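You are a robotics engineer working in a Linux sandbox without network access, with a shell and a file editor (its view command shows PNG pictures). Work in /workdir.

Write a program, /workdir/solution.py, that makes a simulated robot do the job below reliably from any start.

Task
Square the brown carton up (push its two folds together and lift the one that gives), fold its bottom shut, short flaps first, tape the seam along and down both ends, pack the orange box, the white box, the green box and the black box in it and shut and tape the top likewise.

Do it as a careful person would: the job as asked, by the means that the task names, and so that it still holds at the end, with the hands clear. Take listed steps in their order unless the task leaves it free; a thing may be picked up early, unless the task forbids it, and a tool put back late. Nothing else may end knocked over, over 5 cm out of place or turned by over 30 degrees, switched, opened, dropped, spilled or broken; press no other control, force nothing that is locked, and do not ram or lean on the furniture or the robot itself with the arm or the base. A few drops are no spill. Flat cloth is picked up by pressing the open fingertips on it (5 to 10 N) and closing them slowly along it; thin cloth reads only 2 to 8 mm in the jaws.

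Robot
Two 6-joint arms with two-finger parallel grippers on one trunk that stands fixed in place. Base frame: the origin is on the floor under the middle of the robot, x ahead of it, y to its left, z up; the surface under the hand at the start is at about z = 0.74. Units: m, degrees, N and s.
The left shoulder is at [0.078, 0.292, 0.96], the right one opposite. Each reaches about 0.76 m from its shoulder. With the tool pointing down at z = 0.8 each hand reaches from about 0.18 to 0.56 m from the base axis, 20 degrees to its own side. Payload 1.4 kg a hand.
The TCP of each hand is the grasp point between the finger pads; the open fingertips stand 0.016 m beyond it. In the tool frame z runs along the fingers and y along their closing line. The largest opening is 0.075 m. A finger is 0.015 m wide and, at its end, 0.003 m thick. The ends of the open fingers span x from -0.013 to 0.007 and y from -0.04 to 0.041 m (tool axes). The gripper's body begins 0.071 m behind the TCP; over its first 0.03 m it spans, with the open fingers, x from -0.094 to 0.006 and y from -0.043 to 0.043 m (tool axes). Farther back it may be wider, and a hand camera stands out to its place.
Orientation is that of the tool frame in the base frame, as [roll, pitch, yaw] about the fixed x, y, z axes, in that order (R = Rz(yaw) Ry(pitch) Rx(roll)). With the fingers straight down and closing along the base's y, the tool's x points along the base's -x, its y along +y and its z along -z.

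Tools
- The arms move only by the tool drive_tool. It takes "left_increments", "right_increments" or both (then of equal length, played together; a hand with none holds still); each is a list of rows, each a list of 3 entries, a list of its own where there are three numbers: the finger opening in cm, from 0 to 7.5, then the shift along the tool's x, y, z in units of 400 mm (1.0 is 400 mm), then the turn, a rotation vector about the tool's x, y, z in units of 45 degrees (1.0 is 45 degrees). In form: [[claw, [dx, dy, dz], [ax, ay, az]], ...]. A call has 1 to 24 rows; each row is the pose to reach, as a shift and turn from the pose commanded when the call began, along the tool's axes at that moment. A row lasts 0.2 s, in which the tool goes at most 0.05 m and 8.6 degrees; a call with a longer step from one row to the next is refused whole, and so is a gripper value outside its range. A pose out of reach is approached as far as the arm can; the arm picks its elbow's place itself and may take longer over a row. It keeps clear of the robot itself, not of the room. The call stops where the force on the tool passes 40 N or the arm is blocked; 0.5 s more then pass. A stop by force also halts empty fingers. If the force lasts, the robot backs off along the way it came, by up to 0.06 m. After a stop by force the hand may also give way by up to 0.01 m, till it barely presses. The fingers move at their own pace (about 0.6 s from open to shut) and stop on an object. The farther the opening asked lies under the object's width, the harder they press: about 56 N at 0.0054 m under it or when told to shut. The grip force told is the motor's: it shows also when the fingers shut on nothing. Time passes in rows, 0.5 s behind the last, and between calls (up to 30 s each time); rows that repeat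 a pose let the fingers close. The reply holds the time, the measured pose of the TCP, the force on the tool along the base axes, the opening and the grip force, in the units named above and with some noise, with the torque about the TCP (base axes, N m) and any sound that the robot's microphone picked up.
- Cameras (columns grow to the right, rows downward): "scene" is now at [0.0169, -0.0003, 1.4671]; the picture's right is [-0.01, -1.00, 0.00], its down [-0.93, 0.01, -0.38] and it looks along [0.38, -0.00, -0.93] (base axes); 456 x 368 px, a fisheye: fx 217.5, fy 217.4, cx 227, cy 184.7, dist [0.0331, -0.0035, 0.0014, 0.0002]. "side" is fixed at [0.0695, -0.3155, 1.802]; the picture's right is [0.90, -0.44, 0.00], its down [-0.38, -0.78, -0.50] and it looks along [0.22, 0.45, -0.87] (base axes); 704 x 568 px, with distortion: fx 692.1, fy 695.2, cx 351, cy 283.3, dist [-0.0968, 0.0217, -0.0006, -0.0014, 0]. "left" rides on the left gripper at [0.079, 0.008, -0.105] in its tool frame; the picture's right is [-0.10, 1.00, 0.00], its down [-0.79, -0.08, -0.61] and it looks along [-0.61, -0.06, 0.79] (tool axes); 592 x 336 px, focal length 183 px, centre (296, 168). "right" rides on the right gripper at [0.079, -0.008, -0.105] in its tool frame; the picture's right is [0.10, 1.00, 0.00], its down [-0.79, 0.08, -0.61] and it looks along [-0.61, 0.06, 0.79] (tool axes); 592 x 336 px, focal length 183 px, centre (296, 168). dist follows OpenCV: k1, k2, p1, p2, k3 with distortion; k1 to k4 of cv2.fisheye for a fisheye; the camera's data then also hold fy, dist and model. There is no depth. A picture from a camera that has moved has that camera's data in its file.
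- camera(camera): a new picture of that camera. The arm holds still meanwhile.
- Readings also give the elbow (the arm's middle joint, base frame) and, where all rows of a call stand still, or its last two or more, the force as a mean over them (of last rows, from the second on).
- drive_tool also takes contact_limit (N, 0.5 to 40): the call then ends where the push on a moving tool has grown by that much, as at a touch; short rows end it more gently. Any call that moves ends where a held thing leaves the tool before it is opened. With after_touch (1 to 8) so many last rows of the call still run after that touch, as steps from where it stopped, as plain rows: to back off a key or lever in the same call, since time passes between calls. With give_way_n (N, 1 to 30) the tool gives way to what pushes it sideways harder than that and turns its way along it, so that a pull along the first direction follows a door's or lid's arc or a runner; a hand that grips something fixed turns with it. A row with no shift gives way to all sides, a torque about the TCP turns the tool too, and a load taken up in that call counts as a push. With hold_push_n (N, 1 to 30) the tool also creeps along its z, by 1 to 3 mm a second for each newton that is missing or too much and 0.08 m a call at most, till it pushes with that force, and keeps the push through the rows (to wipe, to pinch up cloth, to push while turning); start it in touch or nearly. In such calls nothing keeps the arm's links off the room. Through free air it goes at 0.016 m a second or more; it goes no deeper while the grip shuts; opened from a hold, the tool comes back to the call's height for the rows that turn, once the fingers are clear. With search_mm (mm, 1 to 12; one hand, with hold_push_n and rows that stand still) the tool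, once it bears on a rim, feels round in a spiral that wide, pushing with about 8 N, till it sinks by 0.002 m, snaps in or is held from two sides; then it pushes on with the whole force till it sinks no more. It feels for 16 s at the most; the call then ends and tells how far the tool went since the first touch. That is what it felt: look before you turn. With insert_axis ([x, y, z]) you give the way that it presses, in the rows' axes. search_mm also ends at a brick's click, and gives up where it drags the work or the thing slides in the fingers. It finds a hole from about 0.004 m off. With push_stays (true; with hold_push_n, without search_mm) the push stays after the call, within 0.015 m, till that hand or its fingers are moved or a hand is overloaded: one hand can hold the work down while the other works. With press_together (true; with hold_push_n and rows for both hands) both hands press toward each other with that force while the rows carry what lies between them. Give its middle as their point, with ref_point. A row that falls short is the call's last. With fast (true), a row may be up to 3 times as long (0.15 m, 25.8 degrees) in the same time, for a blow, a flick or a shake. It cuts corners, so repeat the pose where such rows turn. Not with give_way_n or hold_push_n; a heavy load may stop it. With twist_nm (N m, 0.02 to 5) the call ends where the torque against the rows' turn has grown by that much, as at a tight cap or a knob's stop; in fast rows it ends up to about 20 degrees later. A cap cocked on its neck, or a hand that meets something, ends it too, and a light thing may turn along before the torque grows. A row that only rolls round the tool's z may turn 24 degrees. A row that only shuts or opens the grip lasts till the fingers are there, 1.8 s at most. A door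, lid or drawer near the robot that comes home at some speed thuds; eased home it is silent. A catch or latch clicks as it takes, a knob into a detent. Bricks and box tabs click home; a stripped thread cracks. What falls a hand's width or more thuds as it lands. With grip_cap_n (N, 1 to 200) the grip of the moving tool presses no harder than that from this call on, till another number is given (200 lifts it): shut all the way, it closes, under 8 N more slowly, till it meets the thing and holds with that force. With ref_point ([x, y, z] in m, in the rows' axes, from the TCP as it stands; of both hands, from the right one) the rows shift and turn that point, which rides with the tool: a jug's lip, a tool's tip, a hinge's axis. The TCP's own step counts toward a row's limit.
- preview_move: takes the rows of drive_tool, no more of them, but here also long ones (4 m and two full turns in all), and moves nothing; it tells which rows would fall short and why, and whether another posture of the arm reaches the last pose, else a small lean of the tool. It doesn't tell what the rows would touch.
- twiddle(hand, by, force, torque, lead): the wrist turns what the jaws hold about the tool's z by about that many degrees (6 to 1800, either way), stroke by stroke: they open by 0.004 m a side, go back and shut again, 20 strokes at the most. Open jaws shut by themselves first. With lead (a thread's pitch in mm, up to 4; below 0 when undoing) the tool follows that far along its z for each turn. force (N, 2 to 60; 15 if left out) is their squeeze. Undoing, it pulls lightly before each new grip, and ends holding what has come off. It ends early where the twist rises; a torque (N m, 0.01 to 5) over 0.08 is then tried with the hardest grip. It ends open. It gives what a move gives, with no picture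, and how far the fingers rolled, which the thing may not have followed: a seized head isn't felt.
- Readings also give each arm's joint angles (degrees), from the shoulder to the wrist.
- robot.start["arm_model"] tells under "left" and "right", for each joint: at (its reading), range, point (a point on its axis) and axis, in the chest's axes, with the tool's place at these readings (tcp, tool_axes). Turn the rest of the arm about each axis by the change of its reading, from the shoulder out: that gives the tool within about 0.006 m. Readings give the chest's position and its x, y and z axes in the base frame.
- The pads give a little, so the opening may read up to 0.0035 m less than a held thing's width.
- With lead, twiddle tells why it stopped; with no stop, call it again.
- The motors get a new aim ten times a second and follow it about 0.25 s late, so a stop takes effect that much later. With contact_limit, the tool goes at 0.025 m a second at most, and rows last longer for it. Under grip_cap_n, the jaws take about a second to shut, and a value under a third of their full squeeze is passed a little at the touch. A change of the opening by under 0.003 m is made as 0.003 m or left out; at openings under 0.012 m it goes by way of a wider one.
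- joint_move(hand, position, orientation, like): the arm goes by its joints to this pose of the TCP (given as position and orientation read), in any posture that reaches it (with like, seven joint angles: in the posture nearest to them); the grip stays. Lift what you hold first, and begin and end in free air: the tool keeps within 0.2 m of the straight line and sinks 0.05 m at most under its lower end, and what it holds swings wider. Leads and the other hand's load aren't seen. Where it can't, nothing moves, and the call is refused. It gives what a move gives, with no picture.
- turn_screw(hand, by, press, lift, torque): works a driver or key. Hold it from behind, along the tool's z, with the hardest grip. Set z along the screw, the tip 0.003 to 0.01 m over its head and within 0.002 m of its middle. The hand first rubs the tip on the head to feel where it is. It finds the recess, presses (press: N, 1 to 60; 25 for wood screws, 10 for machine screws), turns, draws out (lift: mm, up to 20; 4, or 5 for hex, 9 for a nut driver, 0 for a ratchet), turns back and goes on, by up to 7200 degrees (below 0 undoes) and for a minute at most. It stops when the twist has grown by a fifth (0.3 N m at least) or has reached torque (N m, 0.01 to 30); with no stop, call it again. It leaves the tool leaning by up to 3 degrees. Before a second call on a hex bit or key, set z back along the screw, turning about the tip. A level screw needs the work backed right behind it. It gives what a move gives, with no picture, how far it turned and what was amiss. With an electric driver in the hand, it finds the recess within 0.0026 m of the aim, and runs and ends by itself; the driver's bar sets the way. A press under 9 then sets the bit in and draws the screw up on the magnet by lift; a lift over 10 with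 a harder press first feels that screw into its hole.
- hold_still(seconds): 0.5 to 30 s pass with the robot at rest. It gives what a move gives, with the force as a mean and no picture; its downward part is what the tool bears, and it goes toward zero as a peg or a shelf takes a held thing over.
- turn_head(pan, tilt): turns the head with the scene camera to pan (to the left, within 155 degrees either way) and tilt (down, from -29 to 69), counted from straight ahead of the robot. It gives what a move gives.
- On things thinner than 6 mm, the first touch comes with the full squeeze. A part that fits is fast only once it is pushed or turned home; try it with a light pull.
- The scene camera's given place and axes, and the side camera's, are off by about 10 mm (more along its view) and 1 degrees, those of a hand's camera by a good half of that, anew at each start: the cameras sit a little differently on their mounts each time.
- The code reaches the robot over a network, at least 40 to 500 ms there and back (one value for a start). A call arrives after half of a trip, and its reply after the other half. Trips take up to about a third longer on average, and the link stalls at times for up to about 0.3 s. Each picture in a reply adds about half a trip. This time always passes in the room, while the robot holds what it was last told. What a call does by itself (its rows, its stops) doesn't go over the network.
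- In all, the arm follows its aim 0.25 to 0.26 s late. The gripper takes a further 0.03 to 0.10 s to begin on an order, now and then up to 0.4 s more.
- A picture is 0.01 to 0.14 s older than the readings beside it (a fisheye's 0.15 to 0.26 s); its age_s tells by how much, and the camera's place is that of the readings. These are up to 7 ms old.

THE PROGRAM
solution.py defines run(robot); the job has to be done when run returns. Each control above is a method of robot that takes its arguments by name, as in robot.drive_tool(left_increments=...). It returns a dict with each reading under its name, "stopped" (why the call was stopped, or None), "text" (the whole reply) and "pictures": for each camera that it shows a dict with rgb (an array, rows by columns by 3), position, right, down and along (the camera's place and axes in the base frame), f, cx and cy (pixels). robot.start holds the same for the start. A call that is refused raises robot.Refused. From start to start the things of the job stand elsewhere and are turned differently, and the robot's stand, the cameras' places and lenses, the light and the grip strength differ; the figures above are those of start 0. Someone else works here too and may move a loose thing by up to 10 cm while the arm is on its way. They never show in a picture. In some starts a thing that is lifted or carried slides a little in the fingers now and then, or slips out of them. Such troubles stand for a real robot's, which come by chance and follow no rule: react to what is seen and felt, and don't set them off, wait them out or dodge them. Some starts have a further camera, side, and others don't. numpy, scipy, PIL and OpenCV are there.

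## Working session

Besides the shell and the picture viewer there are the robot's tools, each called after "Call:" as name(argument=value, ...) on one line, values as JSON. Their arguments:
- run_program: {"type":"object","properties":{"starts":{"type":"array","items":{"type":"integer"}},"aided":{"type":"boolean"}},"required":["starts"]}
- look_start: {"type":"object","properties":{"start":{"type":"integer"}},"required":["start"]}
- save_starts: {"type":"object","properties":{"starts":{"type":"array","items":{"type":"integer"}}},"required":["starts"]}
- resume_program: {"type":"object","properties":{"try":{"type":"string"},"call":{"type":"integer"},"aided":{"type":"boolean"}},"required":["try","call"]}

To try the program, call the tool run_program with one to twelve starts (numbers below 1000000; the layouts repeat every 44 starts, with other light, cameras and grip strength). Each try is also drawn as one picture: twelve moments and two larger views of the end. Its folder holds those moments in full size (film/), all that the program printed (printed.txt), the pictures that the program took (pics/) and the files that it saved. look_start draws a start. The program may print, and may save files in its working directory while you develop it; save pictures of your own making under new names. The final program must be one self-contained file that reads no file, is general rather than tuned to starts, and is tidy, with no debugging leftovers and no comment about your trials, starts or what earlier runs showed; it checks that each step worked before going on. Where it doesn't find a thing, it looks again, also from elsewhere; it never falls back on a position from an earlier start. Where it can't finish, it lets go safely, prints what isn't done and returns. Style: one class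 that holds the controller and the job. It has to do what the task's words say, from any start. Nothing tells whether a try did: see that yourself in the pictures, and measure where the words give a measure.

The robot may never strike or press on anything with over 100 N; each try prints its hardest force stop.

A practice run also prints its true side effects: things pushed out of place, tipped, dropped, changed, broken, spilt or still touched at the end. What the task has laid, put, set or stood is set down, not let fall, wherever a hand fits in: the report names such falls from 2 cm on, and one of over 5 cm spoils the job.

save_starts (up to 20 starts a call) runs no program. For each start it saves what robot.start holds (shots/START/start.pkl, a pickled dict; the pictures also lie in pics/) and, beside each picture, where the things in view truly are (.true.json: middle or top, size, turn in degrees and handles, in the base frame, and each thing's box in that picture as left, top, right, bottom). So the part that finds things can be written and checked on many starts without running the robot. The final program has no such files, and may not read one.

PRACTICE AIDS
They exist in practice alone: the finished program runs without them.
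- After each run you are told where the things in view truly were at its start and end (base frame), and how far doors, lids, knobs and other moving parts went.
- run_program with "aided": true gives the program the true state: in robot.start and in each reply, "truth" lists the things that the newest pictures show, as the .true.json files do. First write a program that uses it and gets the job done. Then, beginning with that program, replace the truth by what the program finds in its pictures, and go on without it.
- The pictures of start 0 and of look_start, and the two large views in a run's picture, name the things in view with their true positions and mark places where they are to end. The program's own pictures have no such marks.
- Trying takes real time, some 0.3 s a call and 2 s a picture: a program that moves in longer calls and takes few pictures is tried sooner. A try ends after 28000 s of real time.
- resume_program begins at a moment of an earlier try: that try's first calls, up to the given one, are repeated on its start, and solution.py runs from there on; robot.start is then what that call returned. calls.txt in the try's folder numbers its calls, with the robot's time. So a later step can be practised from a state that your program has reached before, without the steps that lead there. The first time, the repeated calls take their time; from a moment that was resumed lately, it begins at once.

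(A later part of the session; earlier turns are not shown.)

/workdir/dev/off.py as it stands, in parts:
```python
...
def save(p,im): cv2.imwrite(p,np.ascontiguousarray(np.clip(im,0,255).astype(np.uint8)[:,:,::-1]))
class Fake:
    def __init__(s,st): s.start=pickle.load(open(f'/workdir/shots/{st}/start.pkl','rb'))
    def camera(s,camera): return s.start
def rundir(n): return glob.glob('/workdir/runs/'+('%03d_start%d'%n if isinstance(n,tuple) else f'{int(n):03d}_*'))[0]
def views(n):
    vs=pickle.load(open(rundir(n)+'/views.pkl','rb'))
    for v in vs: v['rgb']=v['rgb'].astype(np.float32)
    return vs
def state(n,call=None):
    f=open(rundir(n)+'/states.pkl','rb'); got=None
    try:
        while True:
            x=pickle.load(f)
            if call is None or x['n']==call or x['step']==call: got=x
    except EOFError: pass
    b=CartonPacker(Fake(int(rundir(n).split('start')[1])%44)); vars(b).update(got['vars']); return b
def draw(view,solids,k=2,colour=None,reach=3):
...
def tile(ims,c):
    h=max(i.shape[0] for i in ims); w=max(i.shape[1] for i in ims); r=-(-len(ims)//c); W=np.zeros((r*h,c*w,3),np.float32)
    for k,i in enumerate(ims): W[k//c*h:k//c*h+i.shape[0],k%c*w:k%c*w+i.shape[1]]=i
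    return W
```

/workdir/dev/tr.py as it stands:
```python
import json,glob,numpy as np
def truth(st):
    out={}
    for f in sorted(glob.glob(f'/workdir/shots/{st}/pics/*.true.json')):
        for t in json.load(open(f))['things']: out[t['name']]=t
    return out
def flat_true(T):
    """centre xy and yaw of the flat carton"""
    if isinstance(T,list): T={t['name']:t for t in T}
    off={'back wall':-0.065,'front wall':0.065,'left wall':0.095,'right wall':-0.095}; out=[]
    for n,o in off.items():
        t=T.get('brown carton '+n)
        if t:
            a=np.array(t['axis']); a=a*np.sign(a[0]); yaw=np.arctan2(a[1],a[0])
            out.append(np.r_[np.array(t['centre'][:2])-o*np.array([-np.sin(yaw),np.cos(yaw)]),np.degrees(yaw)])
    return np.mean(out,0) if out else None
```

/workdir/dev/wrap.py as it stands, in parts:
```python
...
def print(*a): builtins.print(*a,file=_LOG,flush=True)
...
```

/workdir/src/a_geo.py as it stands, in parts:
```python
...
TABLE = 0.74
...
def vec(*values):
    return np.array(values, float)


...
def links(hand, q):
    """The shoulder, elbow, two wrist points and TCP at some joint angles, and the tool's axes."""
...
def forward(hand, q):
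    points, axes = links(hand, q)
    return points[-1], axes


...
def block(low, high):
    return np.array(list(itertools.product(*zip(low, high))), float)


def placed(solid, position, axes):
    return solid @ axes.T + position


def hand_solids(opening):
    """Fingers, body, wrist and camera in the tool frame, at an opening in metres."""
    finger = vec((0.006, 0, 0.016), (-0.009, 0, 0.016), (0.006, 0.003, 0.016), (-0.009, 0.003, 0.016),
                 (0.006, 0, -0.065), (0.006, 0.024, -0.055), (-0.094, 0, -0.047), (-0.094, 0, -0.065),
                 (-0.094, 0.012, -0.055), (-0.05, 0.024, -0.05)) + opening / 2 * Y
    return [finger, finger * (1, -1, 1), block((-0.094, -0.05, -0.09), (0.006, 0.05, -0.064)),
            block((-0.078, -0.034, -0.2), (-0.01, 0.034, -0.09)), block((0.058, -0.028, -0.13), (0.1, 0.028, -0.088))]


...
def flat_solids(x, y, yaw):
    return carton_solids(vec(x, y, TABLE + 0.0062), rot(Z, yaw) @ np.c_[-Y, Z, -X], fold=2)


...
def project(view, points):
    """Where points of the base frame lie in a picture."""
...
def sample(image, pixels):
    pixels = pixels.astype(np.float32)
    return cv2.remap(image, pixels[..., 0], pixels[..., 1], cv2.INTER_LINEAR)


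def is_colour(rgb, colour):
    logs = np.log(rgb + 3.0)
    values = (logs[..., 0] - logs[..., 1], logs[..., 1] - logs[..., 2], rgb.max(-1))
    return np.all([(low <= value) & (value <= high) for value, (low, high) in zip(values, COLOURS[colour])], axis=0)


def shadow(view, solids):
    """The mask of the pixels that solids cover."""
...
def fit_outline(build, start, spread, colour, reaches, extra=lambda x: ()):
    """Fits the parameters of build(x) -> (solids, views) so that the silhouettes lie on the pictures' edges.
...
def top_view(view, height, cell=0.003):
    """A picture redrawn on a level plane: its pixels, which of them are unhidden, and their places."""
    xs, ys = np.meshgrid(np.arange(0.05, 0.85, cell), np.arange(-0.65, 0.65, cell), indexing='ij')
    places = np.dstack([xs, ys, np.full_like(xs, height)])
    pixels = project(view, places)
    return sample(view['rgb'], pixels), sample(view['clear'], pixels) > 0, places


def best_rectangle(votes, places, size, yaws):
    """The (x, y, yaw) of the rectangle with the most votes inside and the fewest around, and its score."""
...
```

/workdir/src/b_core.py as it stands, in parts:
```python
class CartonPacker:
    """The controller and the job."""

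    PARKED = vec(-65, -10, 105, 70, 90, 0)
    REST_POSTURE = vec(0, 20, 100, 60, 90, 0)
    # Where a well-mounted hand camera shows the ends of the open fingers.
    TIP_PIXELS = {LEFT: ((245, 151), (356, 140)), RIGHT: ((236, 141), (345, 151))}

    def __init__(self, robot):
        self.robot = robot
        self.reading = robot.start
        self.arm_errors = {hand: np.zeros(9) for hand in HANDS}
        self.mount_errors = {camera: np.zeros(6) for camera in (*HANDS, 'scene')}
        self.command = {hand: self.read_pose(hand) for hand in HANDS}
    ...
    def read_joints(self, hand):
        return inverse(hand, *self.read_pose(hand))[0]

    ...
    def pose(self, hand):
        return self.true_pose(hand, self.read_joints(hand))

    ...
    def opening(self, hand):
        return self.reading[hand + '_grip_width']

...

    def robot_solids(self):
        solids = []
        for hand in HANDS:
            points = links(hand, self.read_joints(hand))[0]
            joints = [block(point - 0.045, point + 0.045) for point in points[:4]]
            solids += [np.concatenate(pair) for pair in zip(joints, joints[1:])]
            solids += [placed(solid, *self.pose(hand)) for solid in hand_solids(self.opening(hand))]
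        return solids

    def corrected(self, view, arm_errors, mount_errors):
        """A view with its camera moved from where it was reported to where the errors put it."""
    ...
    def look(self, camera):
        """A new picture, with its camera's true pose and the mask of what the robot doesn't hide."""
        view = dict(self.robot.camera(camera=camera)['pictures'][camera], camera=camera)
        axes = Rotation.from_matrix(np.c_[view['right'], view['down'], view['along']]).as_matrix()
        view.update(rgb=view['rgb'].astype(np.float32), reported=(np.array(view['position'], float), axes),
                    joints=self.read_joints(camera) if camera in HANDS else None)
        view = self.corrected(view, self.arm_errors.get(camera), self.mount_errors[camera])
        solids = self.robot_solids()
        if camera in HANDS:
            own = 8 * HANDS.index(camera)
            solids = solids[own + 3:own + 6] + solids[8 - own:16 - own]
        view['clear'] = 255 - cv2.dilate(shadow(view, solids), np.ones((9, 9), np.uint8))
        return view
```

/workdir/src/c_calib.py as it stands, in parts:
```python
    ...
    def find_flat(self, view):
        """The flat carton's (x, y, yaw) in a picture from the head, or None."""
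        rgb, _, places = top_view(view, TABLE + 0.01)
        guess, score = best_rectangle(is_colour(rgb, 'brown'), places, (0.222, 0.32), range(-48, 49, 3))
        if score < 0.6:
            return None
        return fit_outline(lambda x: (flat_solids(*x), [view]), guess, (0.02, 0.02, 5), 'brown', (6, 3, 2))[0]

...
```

View /workdir/v/a.png

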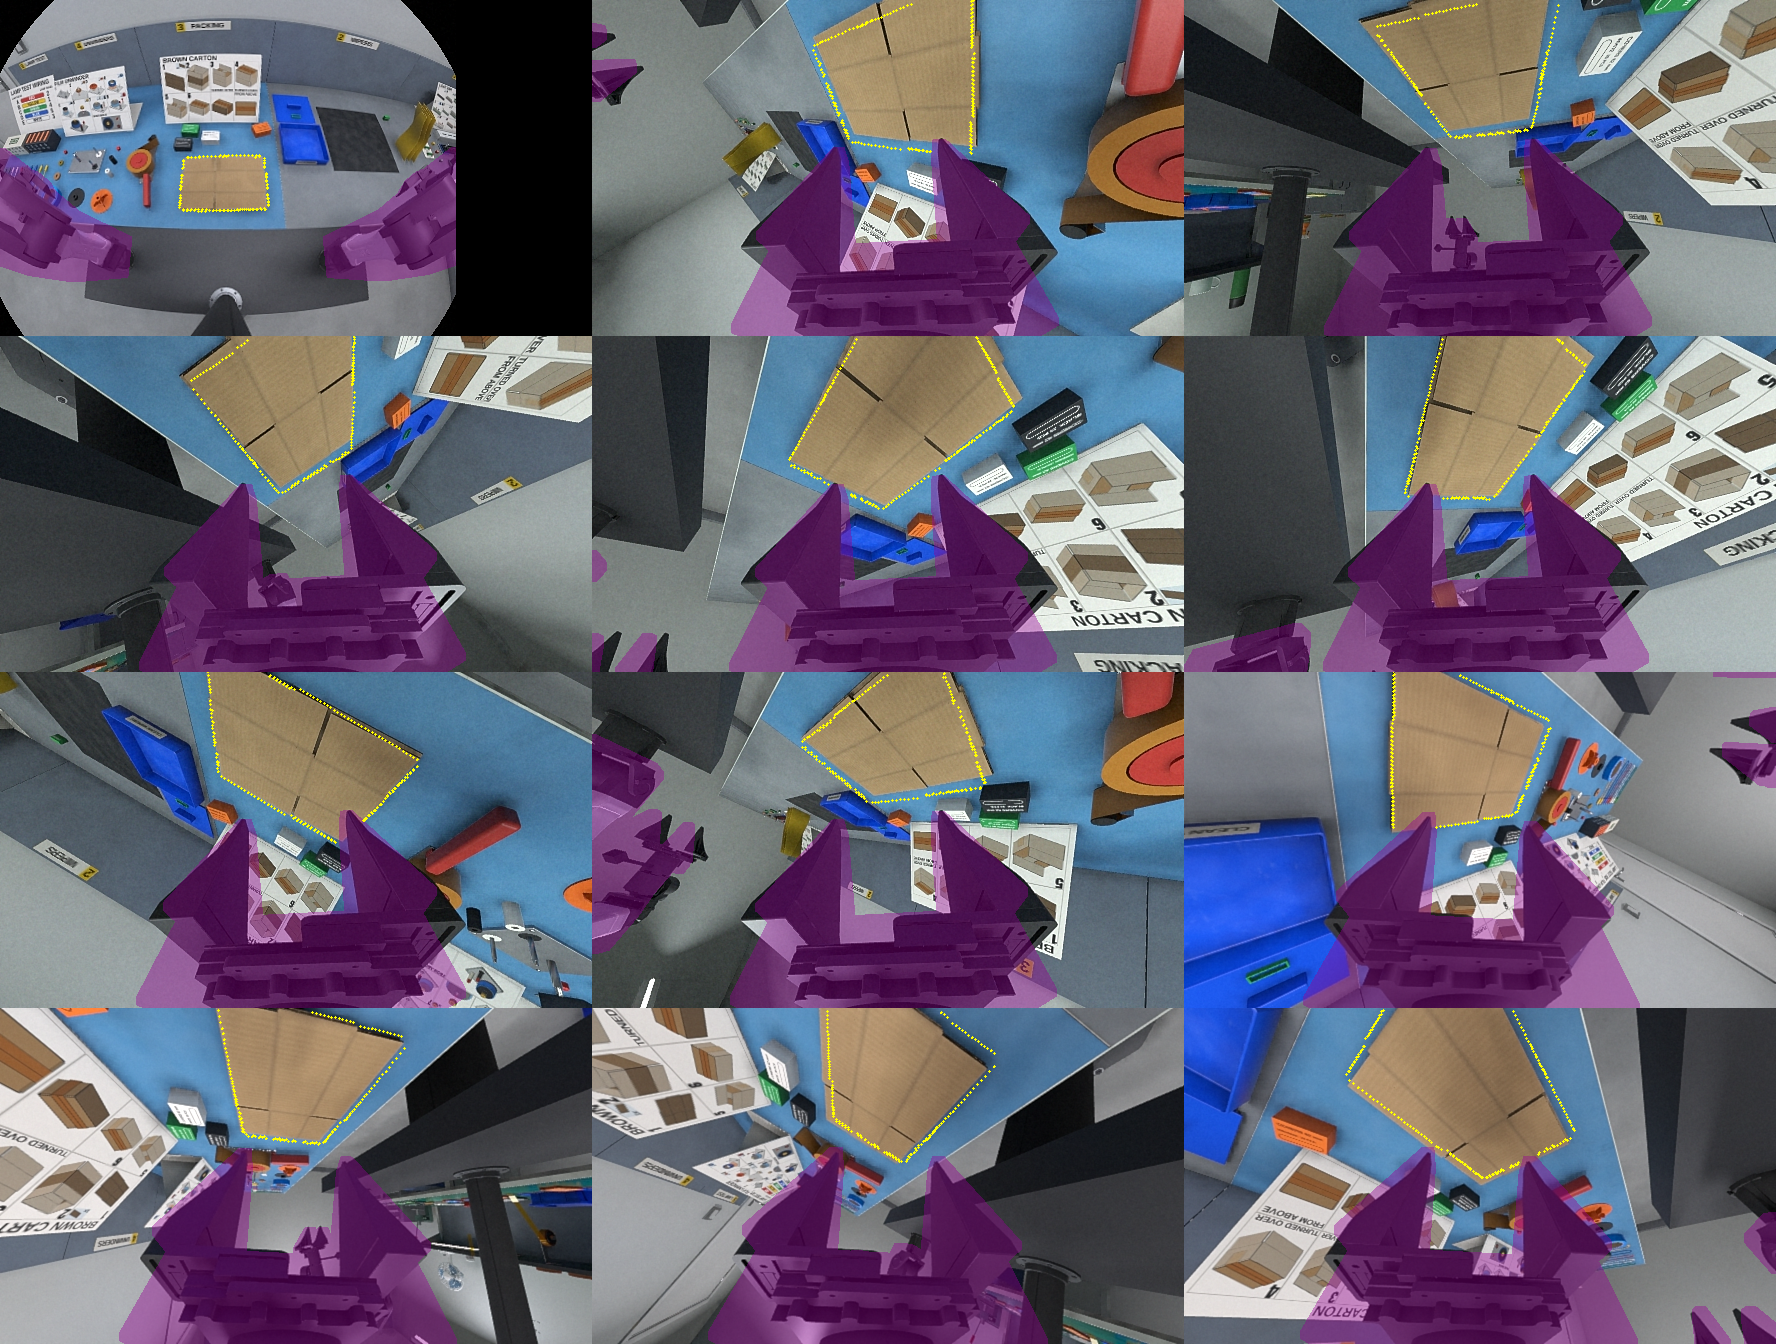

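```bash
cd /workdir; python3 - <<'E'
exec(open('dev/off.py').read())
ims=[]
for st in (1,0):
    v=views((34,st))[0]; b=state((34,st)); f=b.find_flat(v)
    ims.append(draw(v,flat_solids(*f),3,'brown')[300:900,300:1000])
    rgb,_,pl=top_view(v,0.75); m=is_colour(rgb,'brown'); ims.append(np.vstack([rgb[::-1,::-1],m[::-1,::-1,None]*np.ones(3)*255]))
    for p in ((0.17,0,0.9),(0.17,0.4,0.9),(0.17,-0.4,0.9)): print(project(v,vec(*p)))
    col=v['rgb'][:,227].mean(1); print(col[215:240].round())
save('v/a.png',tile(ims,2))
E
```

```text
[226.9231 224.4538]
[ 95.0041 220.0815]
[358.8539 219.9173]
[128. 127. 128. 131. 110. 100. 107. 108. 106.  92.  82.  82.  83.  84.  85.  84.  84.  84.  87.  85.  84.  86.  84.  85.  85.]
[226.8438 223.4594]
[ 94.9146 219.3845]
[358.7633 218.8459]
[120. 121. 120. 121. 122. 121. 122. 118. 113. 116. 120. 122. 122. 122. 121. 121. 120. 121. 120. 122. 124. 102.  82.  76.  79.]
```

View /workdir/v/a.png

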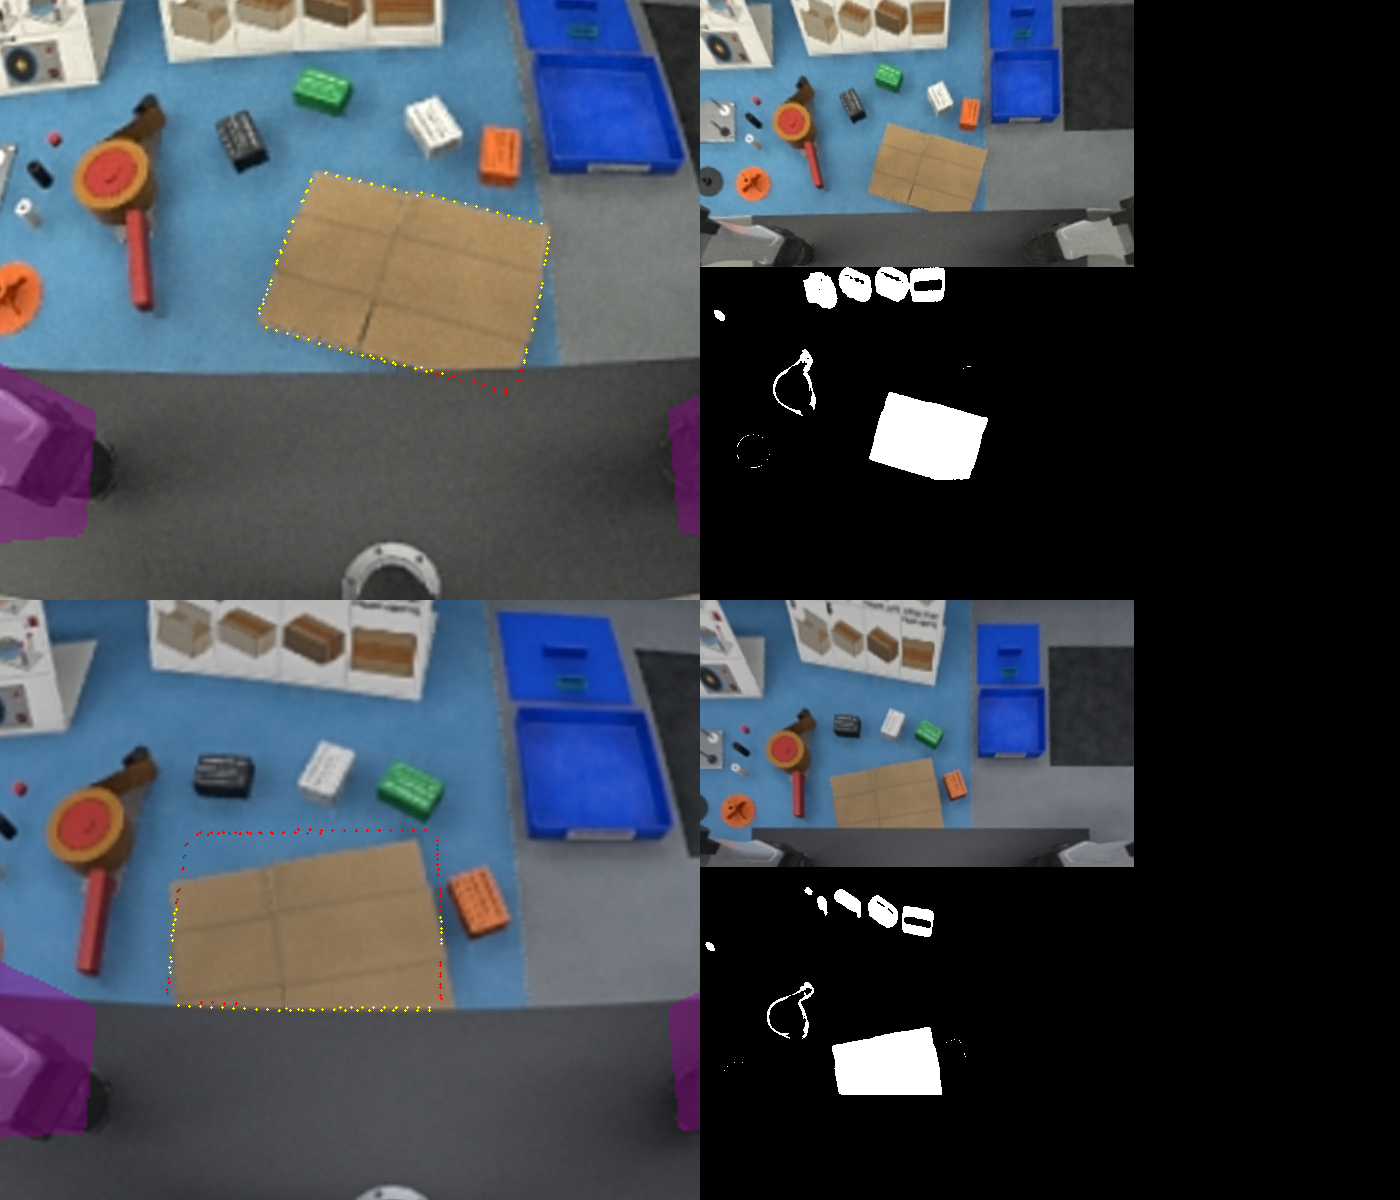

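```bash
cd /workdir; python3 - <<'E'
import re
s=open('src/b_core.py').read()
s=s.replace('''    def robot_solids(self):
        solids = []
        for hand in HANDS:
            points = links(hand, self.read_joints(hand))[0]
            joints = [block(point - 0.045, point + 0.045) for point in points[:4]]
            solids += [np.concatenate(pair) for pair in zip(joints, joints[1:])]
            solids += [placed(solid, *self.pose(hand)) for solid in hand_solids(self.opening(hand))]
        return solids
''','''    def robot_solids(self, camera):
        """The parts of the robot that can hide something from a camera."""
        solids = [block((0.1, y, 0.86), (0.16, y + 0.1, 0.9)) for y in np.arange(-0.4, 0.35, 0.1)]
        for hand in HANDS:
            parts = [placed(solid, *self.pose(hand)) for solid in hand_solids(self.opening(hand))]
            joints = [block(point - 0.038, point + 0.038) for point in links(hand, self.read_joints(hand))[0][:4]]
            solids += parts[:3] if hand == camera else parts + [np.r_[a, b] for a, b in zip(joints, joints[1:])]
        return solids
''')
s=s.replace('''        solids = self.robot_solids()
        if camera in HANDS:
            own = 8 * HANDS.index(camera)
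            solids = solids[own + 3:own + 6] + solids[8 - own:16 - own]
        view['clear'] = 255 - cv2.dilate(shadow(view, solids), np.ones((9, 9), np.uint8))
''','''        view['clear'] = 255 - cv2.dilate(shadow(view, self.robot_solids(camera)), np.ones((9, 9), np.uint8))
''')
open('src/b_core.py','w').write(s)
s=open('src/a_geo.py').read()
s=s.replace("(-0.094, 0.012, -0.055), (-0.05, 0.024, -0.05))","(-0.094, 0.012, -0.055), (-0.05, 0.036, -0.06), (-0.02, 0.036, -0.06))")
open('src/a_geo.py','w').write(s)
s=open('src/c_calib.py').read()
s=s.replace('''        rgb, _, places = top_view(view, TABLE + 0.01)
        guess, score = best_rectangle(is_colour(rgb, 'brown'), places, (0.222, 0.32), range(-48, 49, 3))
        if score < 0.6:''','''        rgb, clear, places = top_view(view, TABLE + 0.01)
        votes = np.where(is_colour(rgb, 'brown'), 1.0, -1.0) * clear
        guess, score = best_rectangle(votes, places, (0.222, 0.32), range(-48, 49, 3))
        if score < 0.45:''')
s+='''    def fingertip_pixels(self, hand, views):
        """Where a hand's camera shows the ends of its open fingers, which are dark in all its pictures."""
        brightest = np.max([view['rgb'].max(-1) for view in views], axis=0)
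        found = []
        for column, row in self.TIP_PIXELS[hand]:
            columns, rows = np.meshgrid(np.arange(-16, 16, 0.25) + column, np.arange(-16, 24, 0.25) + row)
            patch = sample(brightest, np.dstack([columns, rows]))
            dark = patch < (np.percentile(patch, 5) + np.percentile(patch, 60)) / 2
            labels = cv2.connectedComponents(dark.astype(np.uint8))[1]
            finger = labels == np.bincount(labels[dark]).argmax()
            end = np.argsort(rows[finger], kind='stable')[:200]
            found.append((columns[finger][end].mean(), rows[finger][end].mean()))
        return np.array(found)

    def fit_errors(self, views, flat):
        """Finds the errors of both arms and all cameras from pictures of the flat carton; tells if they fit."""
        tips = {hand: self.fingertip_pixels(hand, [v for v in views if v['camera'] == hand]) for hand in HANDS}
        hand_view = {view['camera']: view for view in views}

        def unpack(x):
            arms, mounts = {}, {'scene': x[3:9]}
            for hand, part in zip(HANDS, np.split(x[9:], 2)):
                # An arm's errors are known to cancel, more or less, at the tool in its resting posture.
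                drift = forward(hand, self.REST_POSTURE + part[:6])[0] - forward(hand, self.REST_POSTURE)[0]
                arms[hand], mounts[hand] = np.r_[part[:6], part[6:9] - drift], part[9:]
            return arms, mounts

        def build(x):
            arms, mounts = unpack(x)
            return flat_solids(*x[:3]), [self.corrected(v, arms.get(v['camera']), mounts[v['camera']]) for v in views]

        def tip_misses(x):
            misses = []
            for hand in HANDS:
                view = hand_view[hand]
                position, axes = view['reported']
                rays = np.c_[np.subtract(self.TIP_PIXELS[hand], (view['cx'], view['cy'])) / view['f'], (1, 1)]
                seen = project(self.corrected(view, np.zeros(9), unpack(x)[1][hand]), position + 0.14 * rays @ axes.T)
                misses.append((seen - tips[hand]) / 0.4)
            return np.ravel(misses)

        camera_spread = (0.005, 0.005, 0.006, 0.6, 0.6, 0.6)
        arm_spread = (0.6, 0.6, 0.6, 5, 1.5, 1.5, 0.005, 0.005, 0.005, *camera_spread)
        spread = (0.02, 0.02, 2, *np.multiply(camera_spread, 2), *arm_spread, *arm_spread)
        x, counts = fit_outline(build, np.r_[flat, np.zeros(36)], spread, 'brown', (30, 16, 8, 4, 2.5, 2), tip_misses)
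        self.arm_errors, self.mount_errors = unpack(x)
        return x, counts

'''
open('src/c_calib.py','w').write(s)
E
python3 - <<'E'
exec(open('dev/off.py').read())
b=CartonPacker(Fake(0))
for h in HANDS:
    P=[]
    for st in range(44):
        v={'rgb':Fake(st).start['pictures'][h]['rgb'].astype(np.float32)}
        P.append(b.fingertip_pixels(h,[v]).ravel())
    P=np.array(P); print(h,np.median(P,0),P.mean(0),P.std(0)); print(P[:12].round(1))
E
```

```text
left [243.7325 150.9669 351.4481 139.9594] [243.5404 152.3082 354.3452 137.5849] [6.0881 5.3223 9.9795 9.757 ]
[[244.5 162.7 368.3 124.8]
 [241.9 150.8 355.4 140.4]
 [247.  152.2 358.  142.6]
 [234.  151.1 341.3 144.8]
 [241.  148.1 351.3 139. ]
 [244.9 150.6 343.2 142.7]
 [244.5 153.8 352.  124.2]
 [251.4 153.2 355.8 124.3]
 [238.4 157.  341.8 148.6]
 [254.9 152.6 350.9 149.2]
 [236.1 151.3 341.6 143.2]
 [250.9 150.  355.1 139.5]]
right [241.0938 144.2731 345.0156 152.4513] [241.0047 144.2652 345.971  153.2349] [6.0653 5.1744 5.3503 4.0383]
[[243.7 146.  347.3 155.6]
 [246.  146.3 346.3 153.7]
 [239.3 136.6 339.7 146.3]
 [245.2 140.2 353.5 149.7]
 [240.3 141.2 340.3 150.2]
 [247.3 150.4 344.1 158.3]
 [226.8 144.7 348.  155.5]
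 [243.5 144.3 339.7 152.4]
 [236.9 147.3 352.4 156.4]
 [243.4 144.3 347.6 152.5]
 [250.3 143.4 359.  151.6]
 [237.3 148.4 343.3 156.1]]
```

```bash
cd /workdir; python3 - <<'E'
s=open('src/c_calib.py').read()
a=s.index('    def fingertip_pixels'); b=s.index('        labels = cv2')
s=s[:a]+'''    def fingertips(self, view, mount_errors):
        """Where the ends of the open fingers should be in a picture from their hand."""
        ends = placed(self.FINGER_ENDS, *forward(view['camera'], view['joints']))
        return project(self.corrected(view, np.zeros(9), mount_errors), ends)

    def find_fingertips(self, views):
        """Where one hand's pictures show the ends of its open fingers, which are dark in all of them."""
        brightest = np.max([view['rgb'].max(-1) for view in views], axis=0)
        found = []
        for column, row in self.fingertips(views[0], np.zeros(6)):
            columns, rows = np.meshgrid(np.arange(-22, 22, 0.25) + column, np.arange(-20, 30, 0.25) + row)
            patch = sample(brightest, np.dstack([columns, rows]))
            dark = patch < (np.percentile(patch, 3) + np.percentile(patch, 65)) / 2
'''+s[b:]
a=s.index("        tips = {hand: self.fingertip_pixels"); b=s.index("        def unpack")
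s=s[:a]+'''        own = {hand: [view for view in views if view['camera'] == hand] for hand in HANDS}
        tips = {hand: self.find_fingertips(own[hand]) for hand in HANDS}

'''+s[b:]
a=s.index("            misses = []"); b=s.index("        camera_spread")
s=s[:a]+'''            return np.ravel([self.fingertips(own[hand][0], unpack(x)[1][hand]) - tips[hand] for hand in HANDS]) / TIPSIG

'''+s[b:]
open('src/c_calib.py','w').write(s)
s=open('src/b_core.py').read()
a=s.index("    # Where a well-mounted"); b=s.index("\n    def __init__")
s=s[:a]+"    FINGER_ENDS = vec((0.003, -0.039, 0.014), (0.003, 0.039, 0.014))\n"+s[b:]
open('src/b_core.py','w').write(s)
E
cat >> dev/off.py <<'E'
def remask(b,v):
    if v['camera'] in HANDS:
        h=v['camera']; sol=[block((0.1, y, 0.86), (0.16, y + 0.1, 0.9)) for y in np.arange(-0.4, 0.35, 0.1)]+[placed(s,*forward(h,v['joints'])) for s in hand_solids(0.075)[:3]]
    else: sol=[block((0.1, y, 0.86), (0.16, y + 0.1, 0.9)) for y in np.arange(-0.4, 0.35, 0.1)]
    v['clear']=v['clear']&(255-cv2.dilate(shadow(v,sol),np.ones((9,9),np.uint8)))
E
python3 - <<'E'
exec(open('dev/off.py').read())
import time
for st in (1,26,0):
  vs=views((34,st)); b=CartonPacker(Fake(st))
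  for v in vs: remask(b,v)
  f=b.find_flat(vs[0]); print(st,f,flat_true(truth(st)))
  for TIPSIG in (100,0.5):
    t=time.time(); x,c=b.fit_errors(vs,f); print(' flat',x[:3],'t %.1f'%(time.time()-t),(c[:,1]/c[:,0]).round(2))
    for h in HANDS:
        own=[v for v in vs if v['camera']==h]
        print('  ',h,b.arm_errors[h][:6].round(2),(b.arm_errors[h][6:]*1000).round(1),(b.mount_errors[h]*[1e3,1e3,1e3,1,1,1]).round(1),(b.find_fingertips(own)-b.fingertips(own[0],b.mount_errors[h])).ravel().round(1))
    print('   scene',(b.mount_errors['scene']*[1e3,1e3,1e3,1,1,1]).round(1))
  if st==26: save('v/a.png',tile([draw(b.corrected(v,b.arm_errors.get(v['camera']),b.mount_errors[v['camera']]),flat_solids(*x[:3]),3,'brown',2)[:540,450:1400] for v in (vs[1],vs[4],vs[8],vs[11])],2))
E
```

```text
Traceback (most recent call last):
  File "<stdin>", line 1, in <module>
  File "<string>", line 4, in <module>
  File "<string>", line 543
    finger = labels == np.bincount(labels[dark]).argmax()
IndentationError: unexpected indent
```

View /workdir/v/a.png

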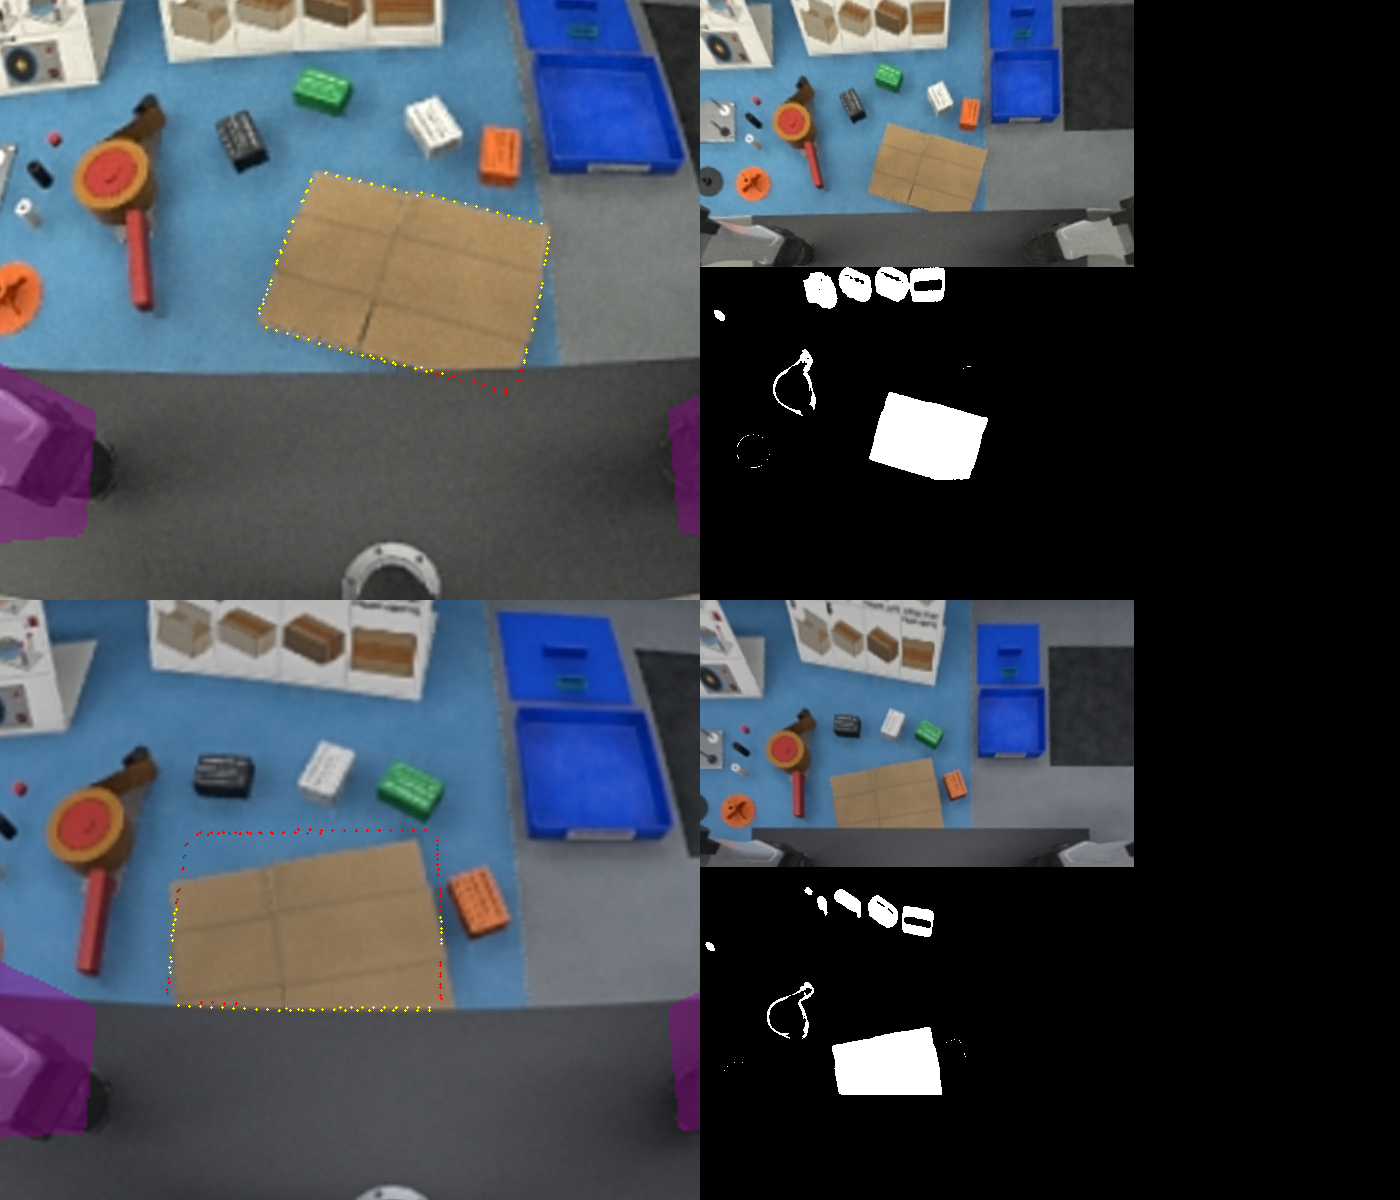

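```bash
cd /workdir; sed -i 's/^        labels = cv2.connectedComponents(dark/            labels = cv2.connectedComponents(dark/' src/c_calib.py; cat > /tmp/t.py <<'E'
exec(open('dev/off.py').read())
import time
for st in (1,26,0):
  vs=views((34,st)); b=CartonPacker(Fake(st))
  for v in vs: remask(b,v)
  f=b.find_flat(vs[0]); print(st,f,flat_true(truth(st)))
  for TIPSIG in (100,0.5):
    t=time.time(); x,c=b.fit_errors(vs,f); print(' flat',x[:3],'t %.1f'%(time.time()-t),(c[:,1]/c[:,0]).round(2))
    for h in HANDS:
        own=[v for v in vs if v['camera']==h]
        print('  ',h,b.arm_errors[h][:6].round(2),(b.arm_errors[h][6:]*1000).round(1),(b.mount_errors[h]*[1e3,1e3,1e3,1,1,1]).round(1),(b.find_fingertips(own)-b.fingertips(own[0],b.mount_errors[h])).ravel().round(1))
    print('   scene',(b.mount_errors['scene']*[1e3,1e3,1e3,1,1,1]).round(1))
  if st==26: save('v/a.png',tile([draw(b.corrected(v,b.arm_errors.get(v['camera']),b.mount_errors[v['camera']]),flat_solids(*x[:3]),3,'brown',2)[:540,550:1400] for v in (vs[1],vs[4],vs[8],vs[11])],2))
E
python3 /tmp/t.py
```

```text
1 [  0.3346  -0.0323 -16.5448] [  0.3119  -0.0303 -17.5256]
 flat [  0.3136  -0.029  -17.2588] t 1.2 [0.98 0.83 0.83 0.91 0.89 0.84 0.78 0.88 0.89 0.93 0.91 0.98]
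   left [-0.65  0.05  0.76  4.26 -0.29 -1.18] [22.5 -1.9 -2.8] [-3.8  1.9  9.8 -0.   0.4  0.8] [-3.2 -2.5  2.  -2.6]
   right [-0.56  0.64 -0.22 -5.17 -0.89  1.13] [-19.3  -2.4   1.7] [ 2.2  1.9 -4.   0.1 -0.4 -0.2] [ 2.5 -0.1  2.2 -0.6]
   scene [ -2.2   5.8 -14.7  -0.9  -0.    0.7]
 flat [  0.3151  -0.0303 -17.4407] t 1.2 [0.98 0.84 0.78 0.87 0.9  0.83 0.76 0.88 0.91 0.89 0.88 0.98]
   left [-0.75 -0.9   0.94  4.45 -0.48 -1.58] [22.6 -0.9 -5.5] [-3.4  4.4 14.5  0.6  0.5  0.6] [-0.6 -0.2  0.5 -0.1]
   right [-0.7   0.34 -0.22 -5.01 -0.9   1.28] [-18.5  -2.9  -0. ] [-0.3  2.2 -3.9  0.2 -0.  -0. ] [ 0.4  0.2  0.1 -0.2]
   scene [ -1.9   5.3 -14.   -0.8   0.    0.8]
26 [0.3729 0.0162 0.3118] [0.3736 0.014  0.5729]
 flat [0.3747 0.0145 0.202 ] t 1.4 [0.9  0.72 0.83 1.   0.88 0.89 0.87 0.68 0.85 0.82 0.92 0.9  0.87 0.91 0.86 0.9 ]
   left [-1.25 -0.05  1.16 -1.18 -2.22 -2.88] [ 2.7 -1.3  0.8] [-1.8  2.7  1.5 -0.9  0.2  0.8] [-4.3 -1.8  0.  -0.3]
   right [-1.03 -0.17  0.57  1.49 -1.93 -1.71] [ 8.   0.1 -2.6] [ 2.   2.4 -4.1  0.3  0.1 -0.3] [ 1.1 -1.5  2.5 -1.2]
   scene [ 0.6 -0.4 -8.5  0.1  0.1  0.1]
 flat [0.3766 0.0135 0.2302] t 1.4 [0.9  0.62 0.85 0.97 0.85 0.93 0.91 0.59 0.79 0.86 0.87 0.89 0.88 0.92 0.88 0.9 ]
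   left [-1.33 -0.93  0.9  -0.66 -2.29 -3.49] [ 1.8 -0.1 -3.6] [-0.3  4.   5.3 -0.5  0.3  0.2] [-0.9 -0.4  0.6  0.2]
   right [-1.18 -0.43  0.3   1.8  -1.93 -1.66] [ 7.8 -0.9 -5. ] [-0.1  3.8 -3.   0.6  0.4 -0.3] [-0.3 -0.2  0.5 -0.1]
   scene [ 0.9 -1.2 -7.6  0.2  0.1  0.1]
0 [0.2389 0.0898 9.9046] [ 0.2634  0.0993 10.4077]
 flat [ 0.2621  0.0966 10.0229] t 1.2 [0.97 0.79 0.66 0.62 0.96 0.92 0.93 0.78 0.86 0.91 0.75 0.81 0.97]
   left [-0.48  0.01  0.14  1.45 -0.02  0.07] [ 5.8 -0.8  0.2] [-5.4 -9.2 12.3 -0.1  0.4  0.5] [-2.5 -4.7 -2.1 -4.8]
   right [-0.36  0.49  0.42  1.05 -0.42 -1.98] [ 5.7 -0.6 -0.1] [ 0.7 -0.9 -1.2  0.   0.4 -0.2] [-0.9 -1.4  2.8 -1. ]
   scene [-2.8 -4.3  1.9  1.2 -0.2  0. ]
 flat [0.262  0.098  9.8114] t 1.2 [0.97 0.8  0.58 0.58 0.88 0.97 0.96 0.78 0.92 0.89 0.75 0.75 0.97]
   left [-0.38 -0.27  0.75  0.99 -0.09  0.21] [6.4 1.  0.2] [-3.  -4.9 12.8  0.3  0.1  0.5] [-0.2 -0.1 -0.1 -0.1]
   right [-0.27 -0.04  0.5   1.   -0.56 -1.48] [ 5.8 -3.  -1.3] [-0.4  1.   2.7  0.6  0.6 -0.1] [-0.4 -0.1  0.6 -0. ]
   scene [-3.2 -4.2  2.2  1.2 -0.3  0.2]
```

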